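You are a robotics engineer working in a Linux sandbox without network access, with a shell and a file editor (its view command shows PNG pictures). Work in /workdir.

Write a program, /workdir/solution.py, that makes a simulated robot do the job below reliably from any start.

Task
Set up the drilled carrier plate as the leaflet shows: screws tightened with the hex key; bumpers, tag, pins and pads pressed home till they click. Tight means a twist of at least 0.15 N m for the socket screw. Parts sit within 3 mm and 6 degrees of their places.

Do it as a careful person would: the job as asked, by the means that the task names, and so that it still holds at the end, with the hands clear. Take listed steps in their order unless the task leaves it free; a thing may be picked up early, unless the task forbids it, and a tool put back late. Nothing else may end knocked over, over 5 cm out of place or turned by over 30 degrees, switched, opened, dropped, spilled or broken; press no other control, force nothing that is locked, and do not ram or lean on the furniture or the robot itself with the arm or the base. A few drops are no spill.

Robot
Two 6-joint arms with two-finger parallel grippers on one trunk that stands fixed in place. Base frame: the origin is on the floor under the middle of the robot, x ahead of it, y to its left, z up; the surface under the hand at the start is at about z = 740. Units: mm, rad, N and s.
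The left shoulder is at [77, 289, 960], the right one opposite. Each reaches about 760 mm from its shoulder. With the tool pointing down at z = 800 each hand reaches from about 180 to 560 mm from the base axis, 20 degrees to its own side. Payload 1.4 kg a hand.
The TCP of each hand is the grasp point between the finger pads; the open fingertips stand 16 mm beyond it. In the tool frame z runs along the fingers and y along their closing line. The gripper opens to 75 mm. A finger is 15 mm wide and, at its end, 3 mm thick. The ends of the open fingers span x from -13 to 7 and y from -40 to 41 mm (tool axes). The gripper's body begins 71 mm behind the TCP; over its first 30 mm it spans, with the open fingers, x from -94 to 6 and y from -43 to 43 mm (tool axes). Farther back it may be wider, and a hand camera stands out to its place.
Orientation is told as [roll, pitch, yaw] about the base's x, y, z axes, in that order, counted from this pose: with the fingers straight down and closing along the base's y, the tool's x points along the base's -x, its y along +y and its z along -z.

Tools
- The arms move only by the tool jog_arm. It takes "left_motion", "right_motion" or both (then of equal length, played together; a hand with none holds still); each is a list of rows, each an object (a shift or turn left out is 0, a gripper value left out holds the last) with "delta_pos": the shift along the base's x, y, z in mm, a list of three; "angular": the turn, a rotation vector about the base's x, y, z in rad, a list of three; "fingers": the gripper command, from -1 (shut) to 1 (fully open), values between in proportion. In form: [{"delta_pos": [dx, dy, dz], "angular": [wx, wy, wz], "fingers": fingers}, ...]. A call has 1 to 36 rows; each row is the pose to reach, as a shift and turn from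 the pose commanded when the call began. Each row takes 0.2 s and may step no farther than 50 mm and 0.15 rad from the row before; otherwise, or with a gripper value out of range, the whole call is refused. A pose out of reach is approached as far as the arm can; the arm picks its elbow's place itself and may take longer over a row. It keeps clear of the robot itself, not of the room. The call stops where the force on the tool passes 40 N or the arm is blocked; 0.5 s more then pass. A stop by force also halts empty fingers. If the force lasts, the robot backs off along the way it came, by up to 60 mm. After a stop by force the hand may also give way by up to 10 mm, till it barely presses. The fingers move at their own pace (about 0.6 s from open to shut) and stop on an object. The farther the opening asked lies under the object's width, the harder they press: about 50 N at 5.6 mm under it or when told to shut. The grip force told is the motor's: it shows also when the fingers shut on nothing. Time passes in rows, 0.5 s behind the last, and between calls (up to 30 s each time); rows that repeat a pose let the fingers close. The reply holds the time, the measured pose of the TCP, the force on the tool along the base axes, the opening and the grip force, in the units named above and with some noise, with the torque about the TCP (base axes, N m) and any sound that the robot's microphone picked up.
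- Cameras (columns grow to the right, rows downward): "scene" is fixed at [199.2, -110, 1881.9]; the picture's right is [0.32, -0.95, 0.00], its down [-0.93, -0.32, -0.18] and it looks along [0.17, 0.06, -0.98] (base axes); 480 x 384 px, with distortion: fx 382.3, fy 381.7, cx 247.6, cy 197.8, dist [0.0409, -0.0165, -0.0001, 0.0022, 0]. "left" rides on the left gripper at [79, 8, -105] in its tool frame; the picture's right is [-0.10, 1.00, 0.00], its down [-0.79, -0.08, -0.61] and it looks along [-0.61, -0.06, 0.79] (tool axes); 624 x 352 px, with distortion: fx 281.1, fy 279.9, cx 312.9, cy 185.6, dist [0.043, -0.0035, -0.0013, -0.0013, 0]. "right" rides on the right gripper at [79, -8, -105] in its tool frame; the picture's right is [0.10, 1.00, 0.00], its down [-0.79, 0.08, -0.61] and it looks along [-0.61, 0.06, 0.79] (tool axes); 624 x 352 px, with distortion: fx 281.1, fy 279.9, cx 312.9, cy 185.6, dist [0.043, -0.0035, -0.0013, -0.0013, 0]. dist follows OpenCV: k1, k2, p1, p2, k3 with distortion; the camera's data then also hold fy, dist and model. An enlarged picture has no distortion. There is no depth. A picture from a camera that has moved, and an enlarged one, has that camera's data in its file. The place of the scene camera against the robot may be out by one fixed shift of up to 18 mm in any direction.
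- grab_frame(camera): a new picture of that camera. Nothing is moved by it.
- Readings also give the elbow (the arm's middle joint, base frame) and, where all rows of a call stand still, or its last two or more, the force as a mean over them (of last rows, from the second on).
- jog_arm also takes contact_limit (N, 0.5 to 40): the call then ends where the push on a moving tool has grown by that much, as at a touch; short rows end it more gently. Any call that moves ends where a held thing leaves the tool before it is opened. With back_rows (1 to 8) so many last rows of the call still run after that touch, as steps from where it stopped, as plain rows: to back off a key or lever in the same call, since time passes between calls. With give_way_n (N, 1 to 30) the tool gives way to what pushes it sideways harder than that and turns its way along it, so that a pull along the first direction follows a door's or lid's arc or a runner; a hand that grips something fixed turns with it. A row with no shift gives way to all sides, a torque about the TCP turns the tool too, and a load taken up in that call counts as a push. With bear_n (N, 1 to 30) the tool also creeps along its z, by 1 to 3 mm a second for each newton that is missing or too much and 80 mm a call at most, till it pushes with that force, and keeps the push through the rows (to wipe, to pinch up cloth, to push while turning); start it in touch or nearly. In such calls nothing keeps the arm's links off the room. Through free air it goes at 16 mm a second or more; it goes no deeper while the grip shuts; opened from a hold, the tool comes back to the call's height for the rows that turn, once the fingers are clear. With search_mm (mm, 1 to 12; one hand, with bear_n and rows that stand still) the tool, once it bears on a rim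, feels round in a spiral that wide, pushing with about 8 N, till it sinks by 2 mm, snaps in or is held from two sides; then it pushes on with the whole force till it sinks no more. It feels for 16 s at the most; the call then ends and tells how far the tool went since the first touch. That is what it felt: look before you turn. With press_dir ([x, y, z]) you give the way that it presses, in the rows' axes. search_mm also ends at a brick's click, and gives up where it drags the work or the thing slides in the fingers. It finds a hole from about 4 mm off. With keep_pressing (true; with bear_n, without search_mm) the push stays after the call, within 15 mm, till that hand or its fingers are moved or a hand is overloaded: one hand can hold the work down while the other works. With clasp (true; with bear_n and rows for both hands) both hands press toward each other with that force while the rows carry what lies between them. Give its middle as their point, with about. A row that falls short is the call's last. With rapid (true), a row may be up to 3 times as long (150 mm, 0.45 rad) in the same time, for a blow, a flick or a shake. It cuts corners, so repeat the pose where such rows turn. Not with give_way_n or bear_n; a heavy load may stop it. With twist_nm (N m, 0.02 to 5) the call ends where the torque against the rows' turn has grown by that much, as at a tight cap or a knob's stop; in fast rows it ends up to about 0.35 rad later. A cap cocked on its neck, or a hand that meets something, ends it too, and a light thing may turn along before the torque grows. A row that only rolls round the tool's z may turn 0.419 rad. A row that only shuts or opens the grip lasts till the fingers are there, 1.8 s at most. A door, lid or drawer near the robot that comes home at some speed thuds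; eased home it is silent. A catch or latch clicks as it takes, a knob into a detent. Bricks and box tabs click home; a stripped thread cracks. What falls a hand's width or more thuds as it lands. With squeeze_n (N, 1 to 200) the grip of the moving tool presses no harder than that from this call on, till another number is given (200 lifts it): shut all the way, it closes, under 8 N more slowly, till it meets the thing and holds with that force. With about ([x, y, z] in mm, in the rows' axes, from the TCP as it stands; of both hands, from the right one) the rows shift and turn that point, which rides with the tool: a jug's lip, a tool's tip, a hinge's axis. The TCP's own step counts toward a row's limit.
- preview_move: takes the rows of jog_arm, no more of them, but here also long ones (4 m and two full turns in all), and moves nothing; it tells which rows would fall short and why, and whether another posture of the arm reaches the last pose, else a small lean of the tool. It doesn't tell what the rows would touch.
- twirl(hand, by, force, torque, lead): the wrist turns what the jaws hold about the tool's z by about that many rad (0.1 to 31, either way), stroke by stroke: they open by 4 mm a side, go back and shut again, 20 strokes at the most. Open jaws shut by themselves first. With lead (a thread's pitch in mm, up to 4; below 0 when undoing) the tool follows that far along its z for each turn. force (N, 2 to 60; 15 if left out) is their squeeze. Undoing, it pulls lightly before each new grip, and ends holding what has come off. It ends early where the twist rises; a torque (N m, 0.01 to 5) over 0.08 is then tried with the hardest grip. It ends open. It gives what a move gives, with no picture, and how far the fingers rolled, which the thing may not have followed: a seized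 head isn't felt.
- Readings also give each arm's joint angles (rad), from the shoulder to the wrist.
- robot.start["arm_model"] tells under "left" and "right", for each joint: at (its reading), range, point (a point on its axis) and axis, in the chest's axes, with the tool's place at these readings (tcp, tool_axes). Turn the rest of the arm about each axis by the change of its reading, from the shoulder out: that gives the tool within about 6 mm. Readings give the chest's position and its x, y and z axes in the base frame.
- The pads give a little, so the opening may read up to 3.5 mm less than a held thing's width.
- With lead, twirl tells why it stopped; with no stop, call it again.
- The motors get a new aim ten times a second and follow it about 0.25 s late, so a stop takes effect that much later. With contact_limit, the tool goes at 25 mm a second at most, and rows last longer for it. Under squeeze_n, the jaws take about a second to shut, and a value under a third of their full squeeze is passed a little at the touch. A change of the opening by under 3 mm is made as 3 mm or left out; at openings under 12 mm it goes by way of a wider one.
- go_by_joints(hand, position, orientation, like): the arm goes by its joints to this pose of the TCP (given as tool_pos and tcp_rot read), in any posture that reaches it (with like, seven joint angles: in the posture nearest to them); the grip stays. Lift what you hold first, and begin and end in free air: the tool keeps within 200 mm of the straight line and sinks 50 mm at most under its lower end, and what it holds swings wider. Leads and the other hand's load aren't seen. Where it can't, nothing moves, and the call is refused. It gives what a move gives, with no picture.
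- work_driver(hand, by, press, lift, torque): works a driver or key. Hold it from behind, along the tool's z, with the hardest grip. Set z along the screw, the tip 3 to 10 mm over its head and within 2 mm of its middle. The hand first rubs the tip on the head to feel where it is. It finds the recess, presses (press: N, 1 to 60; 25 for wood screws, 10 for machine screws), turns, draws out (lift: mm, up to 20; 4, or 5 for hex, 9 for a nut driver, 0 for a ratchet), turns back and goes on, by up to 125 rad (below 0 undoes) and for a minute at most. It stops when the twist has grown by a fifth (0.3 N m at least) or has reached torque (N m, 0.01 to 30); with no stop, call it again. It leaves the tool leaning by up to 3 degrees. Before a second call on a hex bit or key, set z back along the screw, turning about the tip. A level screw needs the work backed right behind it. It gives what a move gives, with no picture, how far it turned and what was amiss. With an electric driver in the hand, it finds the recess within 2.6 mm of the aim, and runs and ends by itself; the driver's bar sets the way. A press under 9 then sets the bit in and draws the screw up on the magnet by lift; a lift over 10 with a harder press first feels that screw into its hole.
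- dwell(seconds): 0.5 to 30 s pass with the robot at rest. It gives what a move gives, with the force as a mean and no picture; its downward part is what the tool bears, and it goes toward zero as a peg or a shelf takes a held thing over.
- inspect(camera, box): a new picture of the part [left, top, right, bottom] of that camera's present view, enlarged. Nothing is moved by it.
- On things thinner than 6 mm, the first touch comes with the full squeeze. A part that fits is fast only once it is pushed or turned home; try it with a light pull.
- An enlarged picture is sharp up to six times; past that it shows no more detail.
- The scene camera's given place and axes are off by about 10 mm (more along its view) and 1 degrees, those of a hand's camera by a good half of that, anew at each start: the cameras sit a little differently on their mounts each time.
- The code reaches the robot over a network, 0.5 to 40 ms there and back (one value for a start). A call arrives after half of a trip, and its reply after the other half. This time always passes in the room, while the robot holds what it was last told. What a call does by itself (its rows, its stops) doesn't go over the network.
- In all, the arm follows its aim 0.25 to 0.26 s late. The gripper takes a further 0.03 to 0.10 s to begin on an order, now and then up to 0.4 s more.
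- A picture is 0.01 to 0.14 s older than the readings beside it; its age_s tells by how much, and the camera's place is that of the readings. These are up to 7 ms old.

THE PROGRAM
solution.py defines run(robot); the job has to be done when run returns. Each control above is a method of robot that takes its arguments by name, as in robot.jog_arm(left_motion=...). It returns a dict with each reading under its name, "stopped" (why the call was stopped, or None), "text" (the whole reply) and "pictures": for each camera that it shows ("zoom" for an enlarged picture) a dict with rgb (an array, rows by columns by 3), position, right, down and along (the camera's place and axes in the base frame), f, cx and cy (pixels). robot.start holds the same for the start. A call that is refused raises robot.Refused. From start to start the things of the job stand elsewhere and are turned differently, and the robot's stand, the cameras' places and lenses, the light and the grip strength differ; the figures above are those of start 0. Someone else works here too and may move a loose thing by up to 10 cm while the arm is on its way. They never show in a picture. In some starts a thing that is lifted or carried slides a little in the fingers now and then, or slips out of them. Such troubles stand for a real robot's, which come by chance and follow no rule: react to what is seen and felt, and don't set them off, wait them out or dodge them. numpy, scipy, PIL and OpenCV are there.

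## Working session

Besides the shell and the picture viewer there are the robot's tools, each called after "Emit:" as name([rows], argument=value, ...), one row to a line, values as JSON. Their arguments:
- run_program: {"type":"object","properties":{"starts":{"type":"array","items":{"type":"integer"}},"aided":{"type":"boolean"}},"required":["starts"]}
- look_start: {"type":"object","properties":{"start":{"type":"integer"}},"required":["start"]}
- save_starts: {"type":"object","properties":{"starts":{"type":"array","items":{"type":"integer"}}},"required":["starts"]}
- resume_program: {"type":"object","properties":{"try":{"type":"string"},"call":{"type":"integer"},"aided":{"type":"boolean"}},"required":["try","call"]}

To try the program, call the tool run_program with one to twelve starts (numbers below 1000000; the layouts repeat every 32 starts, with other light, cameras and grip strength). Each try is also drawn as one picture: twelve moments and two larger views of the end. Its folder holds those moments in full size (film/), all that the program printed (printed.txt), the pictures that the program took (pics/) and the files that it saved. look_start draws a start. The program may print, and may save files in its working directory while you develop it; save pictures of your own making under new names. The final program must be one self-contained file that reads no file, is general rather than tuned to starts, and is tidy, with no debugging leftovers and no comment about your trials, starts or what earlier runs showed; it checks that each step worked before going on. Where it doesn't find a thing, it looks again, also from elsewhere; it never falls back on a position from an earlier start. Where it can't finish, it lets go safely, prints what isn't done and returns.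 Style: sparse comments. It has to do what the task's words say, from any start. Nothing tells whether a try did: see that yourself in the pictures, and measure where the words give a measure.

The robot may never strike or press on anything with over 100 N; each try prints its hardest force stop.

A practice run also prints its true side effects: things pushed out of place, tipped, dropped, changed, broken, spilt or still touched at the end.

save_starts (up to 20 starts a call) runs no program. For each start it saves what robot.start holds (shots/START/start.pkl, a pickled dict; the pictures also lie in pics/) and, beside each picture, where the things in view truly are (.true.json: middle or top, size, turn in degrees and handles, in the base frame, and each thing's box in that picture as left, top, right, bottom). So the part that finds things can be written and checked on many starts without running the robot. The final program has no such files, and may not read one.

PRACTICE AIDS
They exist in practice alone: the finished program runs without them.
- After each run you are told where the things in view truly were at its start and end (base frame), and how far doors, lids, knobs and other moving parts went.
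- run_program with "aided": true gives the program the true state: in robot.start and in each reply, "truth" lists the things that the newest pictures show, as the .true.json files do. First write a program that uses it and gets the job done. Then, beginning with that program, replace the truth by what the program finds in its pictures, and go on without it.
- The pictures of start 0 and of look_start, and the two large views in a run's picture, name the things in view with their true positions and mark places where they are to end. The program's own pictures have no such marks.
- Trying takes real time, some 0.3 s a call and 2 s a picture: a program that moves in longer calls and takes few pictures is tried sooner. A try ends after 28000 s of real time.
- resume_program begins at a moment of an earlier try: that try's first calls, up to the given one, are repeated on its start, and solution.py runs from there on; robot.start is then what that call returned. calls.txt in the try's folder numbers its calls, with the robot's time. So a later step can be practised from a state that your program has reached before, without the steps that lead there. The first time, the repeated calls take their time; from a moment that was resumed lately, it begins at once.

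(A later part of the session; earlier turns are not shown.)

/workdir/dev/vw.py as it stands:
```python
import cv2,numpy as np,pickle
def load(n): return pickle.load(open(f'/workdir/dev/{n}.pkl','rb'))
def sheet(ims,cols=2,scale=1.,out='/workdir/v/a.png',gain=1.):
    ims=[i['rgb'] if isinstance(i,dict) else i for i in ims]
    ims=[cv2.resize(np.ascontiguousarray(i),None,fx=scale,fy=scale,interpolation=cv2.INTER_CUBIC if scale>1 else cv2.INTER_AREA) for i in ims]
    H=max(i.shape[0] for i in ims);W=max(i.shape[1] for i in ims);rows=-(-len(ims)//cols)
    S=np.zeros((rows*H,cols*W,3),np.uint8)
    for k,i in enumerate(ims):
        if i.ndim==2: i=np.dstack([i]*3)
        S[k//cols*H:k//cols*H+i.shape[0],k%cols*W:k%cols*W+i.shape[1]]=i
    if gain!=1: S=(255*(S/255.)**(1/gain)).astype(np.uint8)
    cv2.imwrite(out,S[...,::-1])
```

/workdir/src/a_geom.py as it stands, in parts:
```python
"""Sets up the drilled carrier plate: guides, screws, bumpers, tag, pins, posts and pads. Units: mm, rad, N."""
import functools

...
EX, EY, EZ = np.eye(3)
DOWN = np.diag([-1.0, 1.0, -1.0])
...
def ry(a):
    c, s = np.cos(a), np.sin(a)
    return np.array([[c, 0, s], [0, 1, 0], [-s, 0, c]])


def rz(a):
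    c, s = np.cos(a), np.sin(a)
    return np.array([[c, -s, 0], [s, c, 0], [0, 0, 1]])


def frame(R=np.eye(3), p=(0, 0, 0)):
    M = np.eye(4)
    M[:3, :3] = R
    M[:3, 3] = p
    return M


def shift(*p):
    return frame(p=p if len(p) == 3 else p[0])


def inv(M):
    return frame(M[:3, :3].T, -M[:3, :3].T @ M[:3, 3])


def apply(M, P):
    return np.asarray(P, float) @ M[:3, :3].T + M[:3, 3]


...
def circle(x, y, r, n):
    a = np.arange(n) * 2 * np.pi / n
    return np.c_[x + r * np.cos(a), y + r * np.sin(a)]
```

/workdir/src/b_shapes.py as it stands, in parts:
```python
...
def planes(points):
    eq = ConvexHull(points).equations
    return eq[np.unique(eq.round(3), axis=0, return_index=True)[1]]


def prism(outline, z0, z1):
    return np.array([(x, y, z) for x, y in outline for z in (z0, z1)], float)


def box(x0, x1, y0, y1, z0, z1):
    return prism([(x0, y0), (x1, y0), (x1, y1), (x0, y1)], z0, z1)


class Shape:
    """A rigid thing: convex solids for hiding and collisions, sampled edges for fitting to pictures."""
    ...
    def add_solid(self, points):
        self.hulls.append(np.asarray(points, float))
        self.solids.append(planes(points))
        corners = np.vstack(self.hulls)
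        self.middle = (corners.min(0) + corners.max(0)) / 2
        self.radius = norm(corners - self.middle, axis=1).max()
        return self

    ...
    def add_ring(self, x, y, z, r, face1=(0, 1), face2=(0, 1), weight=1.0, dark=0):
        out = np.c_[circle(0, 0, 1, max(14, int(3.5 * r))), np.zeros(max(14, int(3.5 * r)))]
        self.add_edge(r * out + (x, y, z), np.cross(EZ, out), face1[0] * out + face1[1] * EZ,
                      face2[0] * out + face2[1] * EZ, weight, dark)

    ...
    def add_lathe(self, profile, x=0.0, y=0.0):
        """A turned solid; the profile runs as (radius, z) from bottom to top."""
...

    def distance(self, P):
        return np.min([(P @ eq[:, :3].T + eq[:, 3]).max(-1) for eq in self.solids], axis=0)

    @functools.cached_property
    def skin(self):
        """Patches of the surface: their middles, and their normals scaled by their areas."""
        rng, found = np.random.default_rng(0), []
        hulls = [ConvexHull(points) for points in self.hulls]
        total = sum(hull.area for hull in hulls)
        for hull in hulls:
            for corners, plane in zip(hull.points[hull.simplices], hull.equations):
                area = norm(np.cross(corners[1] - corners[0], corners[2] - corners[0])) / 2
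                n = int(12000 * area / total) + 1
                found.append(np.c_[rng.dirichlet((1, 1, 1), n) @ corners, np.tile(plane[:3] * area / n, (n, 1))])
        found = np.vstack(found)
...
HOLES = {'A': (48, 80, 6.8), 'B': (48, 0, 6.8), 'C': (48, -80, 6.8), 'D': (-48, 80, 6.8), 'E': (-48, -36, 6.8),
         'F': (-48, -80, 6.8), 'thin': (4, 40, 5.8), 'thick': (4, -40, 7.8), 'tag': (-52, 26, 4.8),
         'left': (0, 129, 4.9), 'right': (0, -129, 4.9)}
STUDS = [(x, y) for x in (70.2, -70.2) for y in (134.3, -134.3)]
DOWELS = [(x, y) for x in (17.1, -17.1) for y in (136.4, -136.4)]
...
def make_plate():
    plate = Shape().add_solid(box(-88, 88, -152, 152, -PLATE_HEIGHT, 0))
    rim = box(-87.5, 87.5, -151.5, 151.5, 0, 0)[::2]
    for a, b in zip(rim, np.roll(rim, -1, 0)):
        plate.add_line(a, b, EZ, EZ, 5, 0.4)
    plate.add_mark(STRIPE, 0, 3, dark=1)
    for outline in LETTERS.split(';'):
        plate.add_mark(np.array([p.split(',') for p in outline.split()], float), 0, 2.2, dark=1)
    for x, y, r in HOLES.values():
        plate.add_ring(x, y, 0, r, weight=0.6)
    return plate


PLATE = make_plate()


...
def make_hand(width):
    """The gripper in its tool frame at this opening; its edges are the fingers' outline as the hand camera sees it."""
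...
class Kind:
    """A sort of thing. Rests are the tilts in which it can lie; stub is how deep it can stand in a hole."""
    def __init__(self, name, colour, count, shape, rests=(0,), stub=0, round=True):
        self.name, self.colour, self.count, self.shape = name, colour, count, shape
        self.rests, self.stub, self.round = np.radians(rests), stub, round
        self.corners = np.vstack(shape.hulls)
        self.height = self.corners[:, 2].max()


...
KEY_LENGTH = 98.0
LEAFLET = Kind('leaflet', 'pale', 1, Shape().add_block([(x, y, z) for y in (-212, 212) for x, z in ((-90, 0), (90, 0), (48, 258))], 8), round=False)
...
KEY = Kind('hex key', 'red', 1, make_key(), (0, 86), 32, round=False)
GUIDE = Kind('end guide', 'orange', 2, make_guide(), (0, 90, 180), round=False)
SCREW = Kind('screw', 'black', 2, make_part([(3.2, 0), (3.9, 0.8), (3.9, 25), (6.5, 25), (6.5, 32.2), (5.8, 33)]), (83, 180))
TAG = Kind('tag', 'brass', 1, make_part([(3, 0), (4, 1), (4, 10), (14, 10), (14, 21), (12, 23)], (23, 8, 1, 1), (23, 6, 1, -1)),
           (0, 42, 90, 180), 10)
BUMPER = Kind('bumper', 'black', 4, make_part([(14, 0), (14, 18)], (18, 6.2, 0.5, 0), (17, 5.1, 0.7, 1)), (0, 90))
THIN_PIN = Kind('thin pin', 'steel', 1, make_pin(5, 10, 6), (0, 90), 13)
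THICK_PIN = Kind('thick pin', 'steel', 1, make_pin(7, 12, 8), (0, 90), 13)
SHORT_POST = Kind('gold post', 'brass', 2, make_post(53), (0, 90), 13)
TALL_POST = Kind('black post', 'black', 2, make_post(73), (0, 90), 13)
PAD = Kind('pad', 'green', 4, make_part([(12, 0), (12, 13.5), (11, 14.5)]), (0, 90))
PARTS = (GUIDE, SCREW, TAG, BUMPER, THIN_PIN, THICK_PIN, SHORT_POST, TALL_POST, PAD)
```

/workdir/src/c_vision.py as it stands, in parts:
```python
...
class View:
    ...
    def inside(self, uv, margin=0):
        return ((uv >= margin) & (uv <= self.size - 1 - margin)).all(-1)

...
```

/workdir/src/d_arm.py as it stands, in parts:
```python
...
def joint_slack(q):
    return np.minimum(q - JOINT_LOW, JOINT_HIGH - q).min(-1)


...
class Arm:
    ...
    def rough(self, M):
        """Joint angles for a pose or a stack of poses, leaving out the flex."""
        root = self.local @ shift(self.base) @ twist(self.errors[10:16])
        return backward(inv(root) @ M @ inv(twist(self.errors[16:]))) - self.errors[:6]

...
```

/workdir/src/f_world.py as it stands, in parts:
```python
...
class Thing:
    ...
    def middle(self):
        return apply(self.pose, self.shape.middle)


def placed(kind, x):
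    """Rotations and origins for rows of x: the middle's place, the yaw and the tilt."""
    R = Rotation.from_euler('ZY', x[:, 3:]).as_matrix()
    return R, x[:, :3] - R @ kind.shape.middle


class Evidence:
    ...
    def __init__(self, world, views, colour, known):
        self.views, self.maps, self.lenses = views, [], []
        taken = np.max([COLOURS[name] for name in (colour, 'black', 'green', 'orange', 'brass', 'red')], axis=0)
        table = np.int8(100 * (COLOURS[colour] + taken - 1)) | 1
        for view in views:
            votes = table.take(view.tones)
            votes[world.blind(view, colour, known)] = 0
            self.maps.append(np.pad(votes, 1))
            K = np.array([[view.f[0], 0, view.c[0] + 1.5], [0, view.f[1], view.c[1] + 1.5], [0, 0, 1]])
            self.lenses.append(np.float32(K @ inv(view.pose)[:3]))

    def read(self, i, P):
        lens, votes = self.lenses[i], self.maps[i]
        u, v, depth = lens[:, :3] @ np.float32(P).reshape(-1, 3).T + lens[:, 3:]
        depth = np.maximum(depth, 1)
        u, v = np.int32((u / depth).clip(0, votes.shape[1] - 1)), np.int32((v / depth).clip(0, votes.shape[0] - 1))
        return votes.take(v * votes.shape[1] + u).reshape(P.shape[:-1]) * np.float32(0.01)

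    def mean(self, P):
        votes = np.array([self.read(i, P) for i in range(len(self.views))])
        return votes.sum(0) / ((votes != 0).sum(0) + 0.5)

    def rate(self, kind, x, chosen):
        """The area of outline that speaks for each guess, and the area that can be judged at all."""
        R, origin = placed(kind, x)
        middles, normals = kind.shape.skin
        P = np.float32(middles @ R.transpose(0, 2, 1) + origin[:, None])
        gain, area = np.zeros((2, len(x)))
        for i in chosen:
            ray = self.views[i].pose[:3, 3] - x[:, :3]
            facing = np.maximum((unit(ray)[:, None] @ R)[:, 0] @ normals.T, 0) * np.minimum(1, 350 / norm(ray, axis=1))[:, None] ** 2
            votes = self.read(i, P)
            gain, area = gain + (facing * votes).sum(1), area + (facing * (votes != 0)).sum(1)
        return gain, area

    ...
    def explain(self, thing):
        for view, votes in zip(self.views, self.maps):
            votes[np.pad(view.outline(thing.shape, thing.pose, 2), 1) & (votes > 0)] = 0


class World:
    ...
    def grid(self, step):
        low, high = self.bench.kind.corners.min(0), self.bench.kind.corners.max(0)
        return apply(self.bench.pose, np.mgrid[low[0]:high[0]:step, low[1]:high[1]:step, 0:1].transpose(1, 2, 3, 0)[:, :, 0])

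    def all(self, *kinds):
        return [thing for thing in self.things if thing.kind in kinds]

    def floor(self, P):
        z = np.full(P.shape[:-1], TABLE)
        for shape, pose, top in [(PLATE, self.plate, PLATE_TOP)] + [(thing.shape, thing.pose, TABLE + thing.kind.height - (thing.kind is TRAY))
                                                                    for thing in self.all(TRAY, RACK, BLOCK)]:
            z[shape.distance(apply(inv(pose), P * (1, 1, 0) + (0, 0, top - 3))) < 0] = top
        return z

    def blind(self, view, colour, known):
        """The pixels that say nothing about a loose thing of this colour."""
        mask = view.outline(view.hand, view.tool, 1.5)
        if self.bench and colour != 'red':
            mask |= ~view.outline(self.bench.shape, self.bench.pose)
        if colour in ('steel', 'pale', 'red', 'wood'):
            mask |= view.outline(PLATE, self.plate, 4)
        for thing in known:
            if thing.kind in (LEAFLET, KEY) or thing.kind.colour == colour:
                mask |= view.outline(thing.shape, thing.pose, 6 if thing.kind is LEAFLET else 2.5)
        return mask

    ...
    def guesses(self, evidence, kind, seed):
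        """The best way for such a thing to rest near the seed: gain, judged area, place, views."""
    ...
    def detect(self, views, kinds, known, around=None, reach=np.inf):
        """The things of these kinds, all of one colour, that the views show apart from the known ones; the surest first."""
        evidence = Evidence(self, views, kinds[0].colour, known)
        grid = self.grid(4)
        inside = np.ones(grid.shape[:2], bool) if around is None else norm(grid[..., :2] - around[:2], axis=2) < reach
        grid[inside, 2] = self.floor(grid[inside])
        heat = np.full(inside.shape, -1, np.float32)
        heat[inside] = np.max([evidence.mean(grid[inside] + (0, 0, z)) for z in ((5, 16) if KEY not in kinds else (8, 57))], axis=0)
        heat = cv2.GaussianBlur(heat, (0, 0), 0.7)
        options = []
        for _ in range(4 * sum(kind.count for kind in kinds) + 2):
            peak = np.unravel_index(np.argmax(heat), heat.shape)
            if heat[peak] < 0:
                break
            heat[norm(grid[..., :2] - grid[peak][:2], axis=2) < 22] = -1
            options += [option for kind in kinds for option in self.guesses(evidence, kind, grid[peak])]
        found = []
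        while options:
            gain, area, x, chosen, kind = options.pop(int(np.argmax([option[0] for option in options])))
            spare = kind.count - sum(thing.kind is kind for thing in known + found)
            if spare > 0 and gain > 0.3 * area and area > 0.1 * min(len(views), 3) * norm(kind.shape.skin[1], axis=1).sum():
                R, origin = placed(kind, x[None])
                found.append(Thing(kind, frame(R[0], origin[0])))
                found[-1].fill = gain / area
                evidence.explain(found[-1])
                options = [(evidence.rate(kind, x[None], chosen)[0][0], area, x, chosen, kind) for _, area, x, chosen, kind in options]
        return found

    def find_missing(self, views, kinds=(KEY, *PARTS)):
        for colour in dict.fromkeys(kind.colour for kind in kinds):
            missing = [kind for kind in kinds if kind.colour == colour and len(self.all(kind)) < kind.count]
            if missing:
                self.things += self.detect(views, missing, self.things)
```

View /workdir/v/a.png

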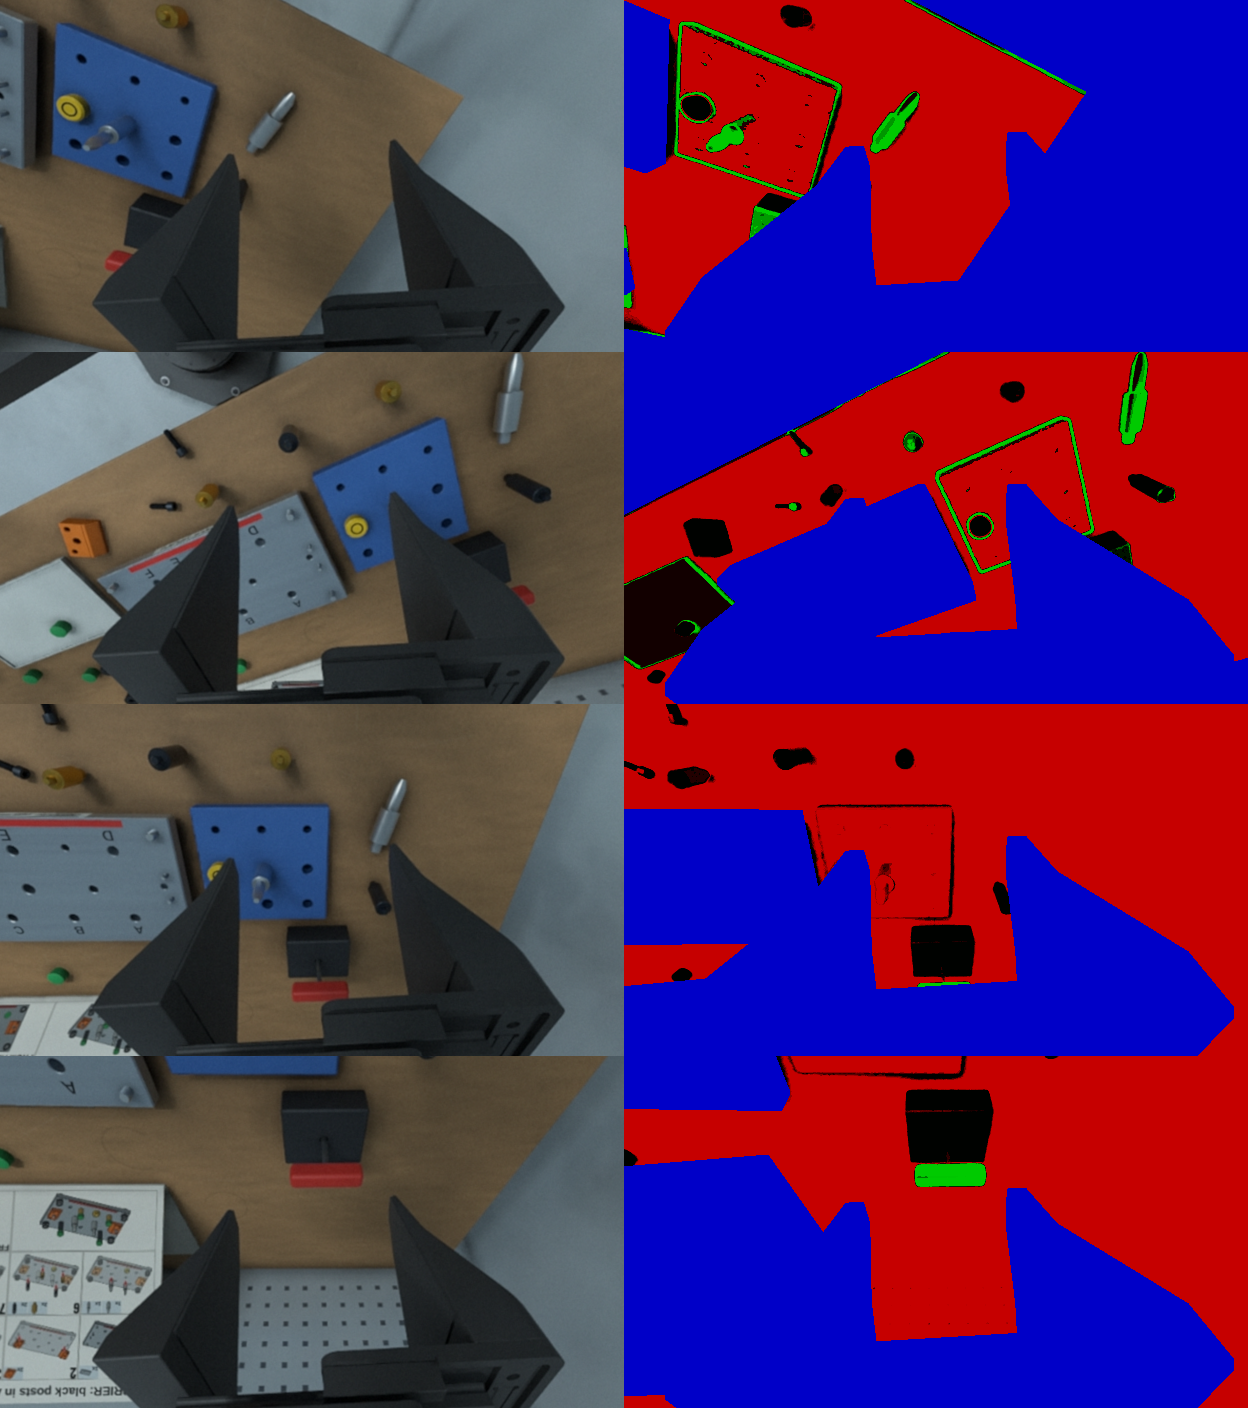

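```bash
cd /workdir; export OMP_NUM_THREADS=1 OPENBLAS_NUM_THREADS=1; python3 - <<'E'
p='src/f_world.py';s=open(p).read()
s=s.replace("""            votes[world.blind(view, colour, known)] = 0
""","""            if colour == 'steel':
                votes[(votes > 0) & (cv2.morphologyEx(np.uint8(votes > -50), cv2.MORPH_OPEN, np.ones((5, 5), np.uint8)) == 0)] = -1
            votes[world.blind(view, colour, known)] = 0
""")
s=s.replace("middles, normals = kind.shape.skin","middles, normals = kind.painted.skin")
s=s.replace("if thing.kind in (LEAFLET, KEY) or thing.kind.colour == colour:","if thing.kind in (LEAFLET, KEY) or thing.kind.colour in (colour, 'black' * (colour == 'steel')):")
a=s.index("        heat = np.full(inside.shape");b=s.index("    def find_missing")
s=s[:a]+'''        heights = (8, 57) if KEY in kinds else (5, 16)
        heat = np.full(inside.shape, -1, np.float32)
        heat[inside] = np.max([evidence.mean(grid[inside] + (0, 0, z)) for z in heights], axis=0)
        heat = cv2.GaussianBlur(heat, (0, 0), 0.7)
        found, doubtful = [], []

        def wanted(kind):
            return sum(thing.kind is kind for thing in known + found) < kind.count

        def accept(gain, area, x, chosen, kind, least):
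            if not wanted(kind) or gain < least * area or area < 0.1 * min(len(views), 3) * norm(kind.painted.skin[1], axis=1).sum():
                return False
            R, origin = placed(kind, x[None])
            found.append(Thing(kind, frame(R[0], origin[0])))
            found[-1].fill = gain / area
            evidence.explain(found[-1])
            return True

        for _ in range(6 * sum(kind.count for kind in kinds) + 4):
            peak = np.unravel_index(np.argmax(heat), heat.shape)
            if heat[peak] < 0 or not any(map(wanted, kinds)):
                break
            heat[norm(grid[..., :2] - grid[peak][:2], axis=2) < 22] = -1
            if evidence.mean(grid[peak] + np.outer(heights, EZ)).max() > 0:
                options = [option for kind in filter(wanted, kinds) for option in self.guesses(evidence, kind, grid[peak])]
                if options and not accept(*max(options, key=lambda option: option[0]), 0.68):
                    doubtful += options
        while doubtful:
            doubtful = [(evidence.rate(kind, x[None], chosen)[0][0], area, x, chosen, kind) for _, area, x, chosen, kind in doubtful]
            accept(*doubtful.pop(int(np.argmax([option[0] for option in doubtful]))), 0.3)
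        return found

'''+s[b:]
s=s.replace("def find_missing(self, views, kinds=(KEY, *PARTS)):\n        for colour in dict.fromkeys(kind.colour for kind in kinds):","def find_missing(self, views, kinds=(KEY, *PARTS)):\n        for colour in ('red', 'orange', 'green', 'brass', 'black', 'steel'):")
open(p,'w').write(s)
p='src/b_shapes.py';s=open(p).read()
s=s.replace("""        self.name, self.colour, self.count, self.shape = name, colour, count, shape
""","""        self.name, self.colour, self.count, self.shape, self.painted = name, colour, count, shape, shape
""")
s=s.replace("""GUIDE = Kind(""","""KEY.painted = Shape().add_solid(KEY.shape.hulls[-1])
GUIDE = Kind(""")
open(p,'w').write(s)
E
cd dev; (python3 t27.py 0 2 4 5 6 7 8 9 10 11 12 13 14 15 > /tmp/o1 2>&1 & python3 t27.py 16 17 18 19 20 21 22 23 24 25 26 27 29 30 31 > /tmp/o2 2>&1; wait); cat /tmp/o1 /tmp/o2
```

```text
0 2+13s err 2.2/5.8 low 0.58 gold post [-213. -616.  482.  607.] ['tilt end guide 180/0', 'yaw 158/-19.0', 'tilt end guide 180/0', 'yaw -28/153.0', 'MISS thin pin [407.0, 338.0, 792.0] 12']
2 1+7s err 1.9/5.1 low 0.66 screw [-215. -615.  483.  612.] ['tilt end guide 180/0', 'yaw 165/-17.0', 'MISS thin pin [465.0, 347.0, 792.0] 13']
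4 2+19s err 1.7/3.4 low 0.58 gold post [-213. -617.  481.  607.] ['MISS thin pin [429.0, 256.0, 792.0] 13']
5 2+13s err 1.3/4.9 low 0.47 screw [-217. -616.  487.  604.] ['MISS gold post [664.0, 476.0, 766.0] 10', 'MISS thin pin [505.0, 380.0, 792.0] 480']
6 2+12s err 1.9/5.0 low 0.50 black post [-212. -611.  480.  603.] ['tilt pad 90/0', 'MISS thin pin [347.0, 359.0, 792.0] 13']
7 2+16s err 1.7/3.6 low 0.41 thick pin [-214. -617.  481.  601.] ['tilt end guide 180/0', 'yaw 146/-30.0', 'MISS thin pin [474.0, 401.0, 792.0] 161', 'MISS thick pin [477.0, 550.0, 752.0] 160']
8 2+13s err 1.7/5.1 low 0.53 gold post [-216. -610.  484.  602.] ['tilt end guide 180/0', 'yaw 80/-102.0', 'tilt end guide 180/0', 'yaw 169/-11.0', 'MISS thin pin [493.0, 357.0, 792.0] 13', 'tilt tag 42/0']
9 2+20s err 2.3/5.3 low 0.44 screw [-210. -615.  481.  605.] ['MISS black post [280.0, 471.0, 776.0] 89', 'tilt end guide 180/0', 'yaw 156/-25.0', 'MISS thin pin [355.0, 330.0, 792.0] 13', 'MISS bumper [215.0, -370.0, 749.0] 9', 'count black post 1']
10 1+21s err 1.5/2.6 low 0.39 black post [-210. -616.  479.  604.] ['MISS black post [274.0, 504.0, 776.0] 9', 'MISS black post [558.0, 154.0, 776.0] 368', 'tilt gold post 107/90', 'MISS thin pin [377.0, 375.0, 792.0] 13']
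11 2+15s err 1.5/3.8 low 0.51 screw [-217. -613.  474.  607.] ['MISS gold post [620.0, 373.0, 766.0] 251', 'MISS pad [710.0, -114.0, 747.0] 242', 'count gold post 1', 'count pad 3']
12 3+17s err 1.7/3.6 low 0.52 black post [-212. -615.  477.  616.] ['MISS gold post [605.0, 199.0, 766.0] 337', 'MISS thin pin [405.0, 280.0, 792.0] 13', 'tilt tag 42/0', 'count gold post 1']
13 2+19s err 1.8/4.1 low 0.51 screw [-214. -616.  481.  605.] []
14 3+26s err 2.1/6.0 low 0.35 thin pin [-207. -615.  483.  605.] ['tilt end guide 180/0', 'yaw -174/4.0', 'MISS thin pin [455.0, 330.0, 792.0] 525', 'tilt tag 90/0', 'MISS bumper [687.0, -79.0, 749.0] 157', 'count bumper 3']
15 1+14s err 2.2/5.6 low 0.62 pad [-214. -615.  480.  606.] ['MISS thin pin [455.0, 380.0, 792.0] 13']
16 2+9s err 2.4/6.8 low 0.60 screw [-213. -614.  480.  607.] ['yaw 180/-1.0', 'tilt end guide 180/0', 'yaw 168/-14.0', 'MISS thin pin [457.0, 372.0, 792.0] 12']
17 2+9s err 1.9/4.8 low 0.51 gold post [-213. -615.  481.  607.] ['tilt end guide 180/0', 'yaw 171/-8.0', 'MISS thin pin [455.0, 330.0, 792.0] 12']
18 3+15s err 1.5/4.5 low 0.65 thin pin [-212. -618.  476.  603.] ['MISS black post [464.0, 520.0, 776.0] 169', 'MISS thin pin [329.0, 422.0, 792.0] 13']
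19 2+9s err 2.0/6.6 low 0.52 gold post [-213. -611.  496.  602.] ['MISS thin pin [410.0, 351.0, 792.0] 13', 'MISS thick pin [469.0, 576.0, 752.0] 0', 'tilt tag 90/0', 'count thick pin 0']
20 2+15s err 2.2/6.2 low 0.53 gold post [-211. -615.  485.  605.] ['MISS gold post [403.0, 487.0, 766.0] 143', 'MISS thin pin [405.0, 380.0, 792.0] 13', 'MISS thick pin [587.0, 496.0, 752.0] 10', 'tilt tag 42/0', 'count gold post 1']
21 2+17s err 1.8/5.4 low 0.42 screw [-215. -616.  482.  607.] ['MISS thin pin [455.0, 330.0, 792.0] 12', 'tilt tag 42/0']
22 2+20s err 1.9/4.8 low 0.40 thick pin [-210. -611.  480.  601.] ['tilt end guide 180/0', 'yaw 141/-40.0', 'MISS thin pin [469.0, 320.0, 792.0] 13', 'MISS thick pin [427.0, 492.0, 752.0] 637', 'tilt tag 42/0']
23 2+13s err 1.5/2.6 low 0.60 gold post [-213. -613.  476.  607.] ['MISS thin pin [456.0, 274.0, 792.0] 12', 'tilt tag 42/0']
24 2+11s err 1.5/3.3 low 0.37 black post [-215. -615.  482.  614.] ['MISS black post [657.0, 273.0, 776.0] 351', 'MISS thin pin [469.0, 381.0, 792.0] 13', 'MISS bumper [756.0, -255.0, 749.0] 300', 'count bumper 3', 'count black post 1']
25 2+7s err 2.5/5.1 low 0.49 gold post [-212. -614.  485.  604.] ['MISS thin pin [379.0, 331.0, 792.0] 13']
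26 2+13s err 1.4/2.7 low 0.58 black post [-213. -614.  477.  604.] ['MISS thin pin [474.0, 325.0, 792.0] 12']
27 3+19s err 2.1/7.2 low 0.46 black post [-210. -616.  483.  605.] ['MISS thin pin [363.0, 409.0, 792.0] 13', 'tilt tag 42/0']
29 3+10s err 2.7/5.1 low 0.53 gold post [-212. -615.  482.  605.] ['MISS gold post [280.0, 516.0, 766.0] 13', 'tilt pad 90/0', 'MISS thin pin [370.0, 313.0, 792.0] 13', 'tilt tag 42/0']
30 2+5s err 1.8/3.8 low 0.69 gold post [-213. -617.  482.  604.] ['MISS thin pin [420.0, 337.0, 792.0] 13']
31 2+18s err 2.2/5.3 low 0.56 black post [-213. -615.  481.  613.] ['tilt end guide 180/0', 'yaw 162/-19.0', 'tilt end guide 180/0', 'yaw -174/6.0', 'tilt pad 90/0', 'MISS thin pin [421.0, 342.0, 792.0] 13', 'tilt tag 42/0', 'tilt bumper 90/0']
```

```bash
cd /workdir/dev; export OMP_NUM_THREADS=1 OPENBLAS_NUM_THREADS=1
python3 - <<'E'
from lib import *
d=load('ex2_0');print(type(d),len(d));
for x in d: print(x[0] if isinstance(x,(tuple,list)) else {k:(v if isinstance(v,str) else type(v).__name__) for k,v in x.items()}); 
E
grep -n "def snap" -A12 base.py
```

```text
<class 'list'> 24
{'position': 'ndarray', 'right': 'ndarray', 'down': 'ndarray', 'along': 'ndarray', 'f': 'float', 'cx': 'float', 'cy': 'float', 'age_s': 'float', 'rgb': 'ndarray', 'cam': 'scene', 'tag': 'g', 'truth': 'list', 'read': 'dict'}
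{'position': 'ndarray', 'right': 'ndarray', 'down': 'ndarray', 'along': 'ndarray', 'f': 'float', 'cx': 'float', 'cy': 'float', 'age_s': 'float', 'rgb': 'ndarray', 'cam': 'scene', 'tag': 'g', 'truth': 'list', 'read': 'dict'}
{'position': 'ndarray', 'right': 'ndarray', 'down': 'ndarray', 'along': 'ndarray', 'f': 'float', 'cx': 'float', 'cy': 'float', 'age_s': 'float', 'rgb': 'ndarray', 'cam': 'scene', 'tag': 'g', 'truth': 'list', 'read': 'dict'}
{'position': 'ndarray', 'right': 'ndarray', 'down': 'ndarray', 'along': 'ndarray', 'f': 'float', 'cx': 'float', 'cy': 'float', 'age_s': 'float', 'rgb': 'ndarray', 'cam': 'scene', 'tag': 'g', 'truth': 'list', 'read': 'dict'}
{'position': 'ndarray', 'right': 'ndarray', 'down': 'ndarray', 'along': 'ndarray', 'f': 'float', 'cx': 'float', 'cy': 'float', 'age_s': 'float', 'rgb': 'ndarray', 'cam': 'scene', 'tag': 'g', 'truth': 'list', 'read': 'dict'}
{'position': 'ndarray', 'right': 'ndarray', 'down': 'ndarray', 'along': 'ndarray', 'f': 'float', 'cx': 'float', 'cy': 'float', 'age_s': 'float', 'rgb': 'ndarray', 'cam': 'scene', 'tag': 'g', 'truth': 'list', 'read': 'dict'}
{'position': 'ndarray', 'right': 'ndarray', 'down': 'ndarray', 'along': 'ndarray', 'f': 'float', 'cx': 'float', 'cy': 'float', 'age_s': 'float', 'rgb': 'ndarray', 'cam': 'scene', 'tag': 'g', 'truth': 'list', 'read': 'dict'}
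{'position': 'ndarray', 'right': 'ndarray', 'down': 'ndarray', 'along': 'ndarray', 'f': 'float', 'cx': 'float', 'cy': 'float', 'age_s': 'float', 'rgb': 'ndarray', 'cam': 'scene', 'tag': 'g', 'truth': 'list', 'read': 'dict'}
{'position': 'ndarray', 'right': 'ndarray', 'down': 'ndarray', 'along': 'ndarray', 'f': 'float', 'cx': 'float', 'cy': 'float', 'fy': 'float', 'dist': 'ndarray', 'model': 'radial', 'age_s': 'float', 'rgb': 'ndarray', 'cam': 'left', 'tag': 'tall rest post', 'truth': 'list', 'read': 'dict'}
{'position': 'ndarray', 'right': 'ndarray', 'down': 'ndarray', 'along': 'ndarray', 'f': 'float', 'cx': 'float', 'cy': 'float', 'fy': 'float', 'dist': 'ndarray', 'model': 'radial', 'age_s': 'float', 'rgb': 'ndarray', 'cam': 'left', 'tag': 'tall rest post', 'truth': 'list', 'read': 'dict'}
{'position': 'ndarray', 'right': 'ndarray', 'down': 'ndarray', 'along': 'ndarray', 'f': 'float', 'cx': 'float', 'cy': 'float', 'fy': 'float', 'dist': 'ndarray', 'model': 'radial', 'age_s': 'float', 'rgb': 'ndarray', 'cam': 'left', 'tag': 'short rest post', 'truth': 'list', 'read': 'dict'}
{'position': 'ndarray', 'right': 'ndarray', 'down': 'ndarray', 'along': 'ndarray', 'f': 'float', 'cx': 'float', 'cy': 'float', 'fy': 'float', 'dist': 'ndarray', 'model': 'radial', 'age_s': 'float', 'rgb': 'ndarray', 'cam': 'left', 'tag': 'short rest post', 'truth': 'list', 'read': 'dict'}
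{'position': 'ndarray', 'right': 'ndarray', 'down': 'ndarray', 'along': 'ndarray', 'f': 'float', 'cx': 'float', 'cy': 'float', 'fy': 'float', 'dist': 'ndarray', 'model': 'radial', 'age_s': 'float', 'rgb': 'ndarray', 'cam': 'right', 'tag': 'end guide', 'truth': 'list', 'read': 'dict'}
{'position': 'ndarray', 'right': 'ndarray', 'down': 'ndarray', 'along': 'ndarray', 'f': 'float', 'cx': 'float', 'cy': 'float', 'fy': 'float', 'dist': 'ndarray', 'model': 'radial', 'age_s': 'float', 'rgb': 'ndarray', 'cam': 'right', 'tag': 'end guide', 'truth': 'list', 'read': 'dict'}
{'position': 'ndarray', 'right': 'ndarray', 'down': 'ndarray', 'along': 'ndarray', 'f': 'float', 'cx': 'float', 'cy': 'float', 'fy': 'float', 'dist': 'ndarray', 'model': 'radial', 'age_s': 'float', 'rgb': 'ndarray', 'cam': 'right', 'tag': 'rest pad', 'truth': 'list', 'read': 'dict'}
{'position': 'ndarray', 'right': 'ndarray', 'down': 'ndarray', 'along': 'ndarray', 'f': 'float', 'cx': 'float', 'cy': 'float', 'fy': 'float', 'dist': 'ndarray', 'model': 'radial', 'age_s': 'float', 'rgb': 'ndarray', 'cam': 'right', 'tag': 'rest pad', 'truth': 'list', 'read': 'dict'}
{'position': 'ndarray', 'right': 'ndarray', 'down': 'ndarray', 'along': 'ndarray', 'f': 'float', 'cx': 'float', 'cy': 'float', 'fy': 'float', 'dist': 'ndarray', 'model': 'radial', 'age_s': 'float', 'rgb': 'ndarray', 'cam': 'left', 'tag': 'thin locating pin', 'truth': 'list', 'read': 'dict'}
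{'position': 'ndarray', 'right': 'ndarray', 'down': 'ndarray', 'along': 'ndarray', 'f': 'float', 'cx': 'float', 'cy': 'float', 'fy': 'float', 'dist': 'ndarray', 'model': 'radial', 'age_s': 'float', 'rgb': 'ndarray', 'cam': 'left', 'tag': 'thin locating pin', 'truth': 'list', 'read': 'dict'}
{'position': 'ndarray', 'right': 'ndarray', 'down': 'ndarray', 'along': 'ndarray', 'f': 'float', 'cx': 'float', 'cy': 'float', 'fy': 'float', 'dist': 'ndarray', 'model': 'radial', 'age_s': 'float', 'rgb': 'ndarray', 'cam': 'left', 'tag': 'thick locating pin', 'truth': 'list', 'read': 'dict'}
{'position': 'ndarray', 'right': 'ndarray', 'down': 'ndarray', 'along': 'ndarray', 'f': 'float', 'cx': 'float', 'cy': 'float', 'fy': 'float', 'dist': 'ndarray', 'model': 'radial', 'age_s': 'float', 'rgb': 'ndarray', 'cam': 'left', 'tag': 'thick locating pin', 'truth': 'list', 'read': 'dict'}
{'position': 'ndarray', 'right': 'ndarray', 'down': 'ndarray', 'along': 'ndarray', 'f': 'float', 'cx': 'float', 'cy': 'float', 'fy': 'float', 'dist': 'ndarray', 'model': 'radial', 'age_s': 'float', 'rgb': 'ndarray', 'cam': 'left', 'tag': 'round data tag', 'truth': 'list', 'read': 'dict'}
{'position': 'ndarray', 'right': 'ndarray', 'down': 'ndarray', 'along': 'ndarray', 'f': 'float', 'cx': 'float', 'cy': 'float', 'fy': 'float', 'dist': 'ndarray', 'model': 'radial', 'age_s': 'float', 'rgb': 'ndarray', 'cam': 'left', 'tag': 'round data tag', 'truth': 'list', 'read': 'dict'}
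{'position': 'ndarray', 'right': 'ndarray', 'down': 'ndarray', 'along': 'ndarray', 'f': 'float', 'cx': 'float', 'cy': 'float', 'fy': 'float', 'dist': 'ndarray', 'model': 'radial', 'age_s': 'float', 'rgb': 'ndarray', 'cam': 'right', 'tag': 'corner bumper', 'truth': 'list', 'read': 'dict'}
{'position': 'ndarray', 'right': 'ndarray', 'down': 'ndarray', 'along': 'ndarray', 'f': 'float', 'cx': 'float', 'cy': 'float', 'fy': 'float', 'dist': 'ndarray', 'model': 'radial', 'age_s': 'float', 'rgb': 'ndarray', 'cam': 'right', 'tag': 'corner bumper', 'truth': 'list', 'read': 'dict'}
```

```bash
cd /workdir; export OMP_NUM_THREADS=1 OPENBLAS_NUM_THREADS=1; python3 - <<'E'
p='src/b_shapes.py';s=open(p).read()
s=s.replace('''    for x, y, r in HOLES.values():
        plate.add_ring(x, y, 0, r, weight=0.6)
''','''    for x, y, r in HOLES.values():
        plate.add_ring(x, y, 0, r, weight=0.6)
    for x, y in STUDS:
        plate.add_lathe([(4.8, 0), (4.8, 12), (3.8, 13)], x, y)
    for x, y in DOWELS:
        plate.add_lathe([(2.9, 0), (2.9, 10), (2, 11)], x, y)
''')
s=s.replace('''    def distance(self, P):
        return np.min([(P @ eq[:, :3].T + eq[:, 3]).max(-1) for eq in self.solids], axis=0)
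''','''    def distance(self, P):
        return np.min([(P @ eq[:, :3].T + eq[:, 3]).max(-1) for eq in self.solids], axis=0)

    def surface(self, gap):
        """The corners, and points about so far apart on the faces."""
        found = []
        for points in self.hulls:
            for corners in points[ConvexHull(points).simplices]:
                n = int(2 * np.ptp(corners, axis=0).max() / gap) + 1
                found.append(np.array([(i, j, n - i - j) for i in range(n + 1) for j in range(n + 1 - i)]) @ corners / n)
        found = np.vstack(found)
        found = found[self.distance(found) > -0.5]
        return np.vstack([*self.hulls, found[np.unique(found // gap, axis=0, return_index=True)[1]]])
''')
open(p,'w').write(s)
p='src/f_world.py';s=open(p).read()
s=s.replace("z[shape.distance(apply(inv(pose), P * (1, 1, 0) + (0, 0, top - 3))) < 0] = top","z[(abs(apply(inv(pose), P)[..., :2]) < shape.hulls[0].max(0)[:2]).all(-1)] = top")
open(p,'w').write(s)
E
cat > src/g_plan.py <<'E'


# ---------------------------------------------------------------- room for the hands

class Room:
    """Height maps of all that stands about, widened by growing margins."""
    CELL, CORNER, SIZE = 2.0, np.array([-100.0, -900]), (620, 900)
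    WIDENING = (1, 2, 3, 5, 7, 10, 14)

    def __init__(self, world, *without):
        top = np.full(self.SIZE, 1000, np.float32)
        low, high = world.bench.kind.corners.min(0), world.bench.kind.corners.max(0)
        self.fill(top, box(low[0] - 400, high[0], low[1] - 300, high[1] + 55, 0, 150), world.bench.pose, 600)
        self.fill(top, box(low[0] - 400, high[0], low[1] - 45, high[1] + 55, -1, 0), world.bench.pose, 600)
        self.fill(top, box(-100, 170, -450, 450, 0, 870), np.eye(4))
        for base in BASES.values():
            self.fill(top, prism(circle(*base[:2], 70, 8), 0, 1050), np.eye(4))
        for shape, pose in [(PLATE, world.plate)] + [(thing.shape, thing.pose) for thing in world.things if thing not in without]:
            for hull in shape.hulls:
                self.fill(top, hull, pose)
        maps = []
        for step in range(1, self.WIDENING[-1] + 1):
            top = cv2.dilate(top, cv2.getStructuringElement(cv2.MORPH_CROSS if step % 2 == 0 else cv2.MORPH_RECT, (3, 3)))
            maps += [top] * (step in self.WIDENING)
        self.maps = np.array(maps).ravel()

    def fill(self, top, hull, pose, carve=0):
        P = apply(pose, hull)
        first, last = (np.clip(np.int32((corner[:2] - self.CORNER) // self.CELL + extra), 0, self.SIZE)
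                       for corner, extra in ((P.min(0), 0), (P.max(0), 1)))
        x, y = (self.CORNER[i] + self.CELL * (np.arange(first[i], last[i], dtype=np.float32) + 0.5) for i in (0, 1))
        above, below = np.float32(P[:, 2].max()), np.float32(0)
        for a, b, c, d in np.float32(planes(P)):
            z = (-d - a * x[:, None] - b * y) / (c if abs(c) > 0.02 else np.float32(0.02))
            above, below = (np.minimum(above, z), below) if c >= -0.02 else (above, np.maximum(below, z))
        patch = top[first[0]:last[0], first[1]:last[1]]
        patch[...] = np.where(above > np.maximum(below, P[:, 2].min()), above if carve else np.maximum(above, patch), patch)

    def lack(self, tools, cloud, ease=0):
        """How far each tool pose would have to rise for the cloud to be clear; ease asks for more room."""
        points, grade = cloud
        level = np.minimum(np.array([0, 1, 3])[grade] + (0, 1, 2, 4)[ease], len(self.WIDENING) - 1)
        air = np.array([(1.2, 2.5, 6), (1.2, 3.5, 10), (1.2, 5, 15), (18, 20, 24)], np.float32)[ease, grade]
        P = np.float32(tools[:, :3, :3]) @ points.T + np.float32(tools[:, :3, 3:])
        i, j = (np.int32((P[:, k] - self.CORNER[k]) / self.CELL).clip(0, self.SIZE[k] - 1) for k in (0, 1))
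        return (self.maps.take((level * self.SIZE[0] + i) * self.SIZE[1] + j) + air - P[:, 2]).max(1, initial=-99)


def make_hand_points():
    hand = make_hand(0)
    fine, coarse = hand.surface(7), hand.surface(20)
    return np.float32(np.vstack([fine[fine[:, 2] > -25], coarse[coarse[:, 2] <= -25]]))


HAND_POINTS = make_hand_points()


def hand_cloud(width, thing=None, grip=None):
    """Points on the hand and on what it holds, each with a grade of how much room it needs."""
    points = HAND_POINTS[(HAND_POINTS[:, 1] != 0) | (HAND_POINTS[:, 2] < -72)]
    inner = HAND_POINTS[(HAND_POINTS[:, 1] == 0) & (HAND_POINTS[:, 2] >= -72)]
    moving = np.sign(points[:, 1]) * ((points[:, 2] > -61) | (abs(points[:, 1]) == 31))
    points = np.vstack([points + np.outer(moving, EY) * width / 2, inner + EY * width / 2, inner - EY * width / 2])
    grade = np.int32(points[:, 2] < -5) + (points[:, 2] < -45)
    if thing:
        points = np.vstack([points, apply(grip, thing.kind.corners)])
    return np.float32(points), np.r_[grade, np.zeros(len(points) - len(grade), int)]


def reach_cost(arm, tools):
    """Infinite where a pose, or the way up from it, is out of reach; else the more, the nearer the joints' limits."""
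    slack = joint_slack(arm.rough(tools))
    return np.where((slack > 0.13) & (joint_slack(arm.rough(shift(0, 0, 30) @ tools)) > 0.05), 4 * np.maximum(0.42 - slack, 0), np.inf)


def pose_costs(arm, room, tools, widths, spare):
    """The cost of each tool pose (grasp by turn) with the fingers open by so much more than the grasp's width."""
    costs = reach_cost(arm, tools)
    for width in np.unique(widths):
        cloud = hand_cloud(min(width + spare, 75))
        left = np.isfinite(costs) & (widths == width)[:, None]
        for ease, penalty in enumerate((np.inf, 1.2, 0.4)):
            tight = room.lack(tools[left], cloud, ease) > 0
            costs[left] += np.where(tight, penalty, 0)
            left[left] = ~tight
    return costs


# ---------------------------------------------------------------- grasps and routes

FINGER_FACE = planes(np.array([(6, 16), (-6.5, 16), (7, -71), (-92, -71), (-88, -48)]))
# For each kind, where it can be held: the width there, the zone along its axis, and heights within the zone.
ZONES = {SCREW: ((13, 25, 33, (28.5, 30.5, 33)), (7.8, 0, 25, (4, 9, 15))),
         TAG: ((28, 10, 22, (13, 16, 19)), (8, 0, 10, (0, 2))),
         BUMPER: ((28, 0, 18, (5, 7.5, 10, 13)),),
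         PAD: ((24, 0, 14, (4, 7.3, 9, 10.6)),),
         THIN_PIN: ((20, 14.5, 54, (22, 34, 46)), (12, 55, 80, (66,))),
         THICK_PIN: ((24, 14.5, 54, (22, 34, 46)), (16, 55, 80, (66,))),
         SHORT_POST: ((20, 14.5, 44, (20, 29, 39)), (11.8, 1, 14.5, (5,))),
         TALL_POST: ((20, 14.5, 64, (23, 40, 56)),),
         GUIDE: ((49.6, 0, 17.7, (5, 7.5, 10, 12.5)), (42, 0, 17.7, (7.3, 8.8, 10.2))),
         KEY: ((69.4, KEY_LENGTH - 18, KEY_LENGTH, (KEY_LENGTH - 9,)), (16, KEY_LENGTH - 18, KEY_LENGTH, (KEY_LENGTH - 9,)))}


class Holds:
    """Ways to hold a thing: tool poses in its frame, widths and costs."""

    def __init__(self, tools, widths, costs):
        self.tools, self.widths, self.costs = np.array(tools), np.array(widths), np.array(costs)

    def __getitem__(self, chosen):
        return Holds(self.tools[chosen], self.widths[chosen], self.costs[chosen])


@functools.lru_cache
def grasps(kind):
    found, points = [], kind.shape.surface(2.5)
    for zone, (width, z0, z1, heights) in enumerate(ZONES[kind]):
        across = zone and not kind.round
        axis = np.outer(np.arange(z0 + 0.25, z1, 0.5), EZ)
        for height, lean, depth in itertools.product(heights, np.radians(np.arange(-180, 180, 15)), (10, 13, 15.5) if kind is SCREW else (10,)):
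            R = rz(across * np.pi / 2) @ ry(-lean) @ DOWN
            tool = frame(R, (6 * (kind is GUIDE and not across), 0, height) - depth * R[:, 2])
            line, body = apply(inv(tool), axis + tool[0, 3] * EX * (kind is GUIDE and not across) * 0), apply(inv(tool), points)
            line[:, 0] += 0
            touch = 0.5 * np.sum((line[:, ::2] @ FINGER_FACE[:, :2].T + FINGER_FACE[:, 2]).max(1) < -0.3) if kind.round else 12
            wider = body[abs(body[:, 1]) > width / 2 + 0.3]
            if touch < 5 or body[:, 2].min() < -55 or ((wider[:, ::2] @ FINGER_FACE[:, :2].T + FINGER_FACE[:, 2]).max(1) < 1.8).any():
                continue
            if kind is GUIDE and across and height - 6 * np.cos(lean) - 6 * abs(np.sin(lean)) > 2.4:
                continue
            found.append((tool, width, 0.12 * max(0, 14 - touch) + 0.015 * abs(height - kind.shape.middle[2]) + 0.1 * (depth - 10) +
                          (1.5 if across and kind is GUIDE else 0.3 * zone)))
    return Holds(*zip(*found))


def turns(kind):
    """The turns about its axis under which a grasp stays as good."""
    return np.array([frame(rz(a)) for a in np.arange(0, 6.28, np.pi / 12 if kind.round else np.pi)])


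def hold_poses(kind, pose, tools):
    spin = turns(kind)
    if kind is GUIDE:
        return np.stack([pose @ tools], 1)
    return pose @ spin @ tools[:, None]
E
sed -i 's/^import functools$/import functools\nimport itertools/' src/a_geom.py
```

```text
(no output)
```

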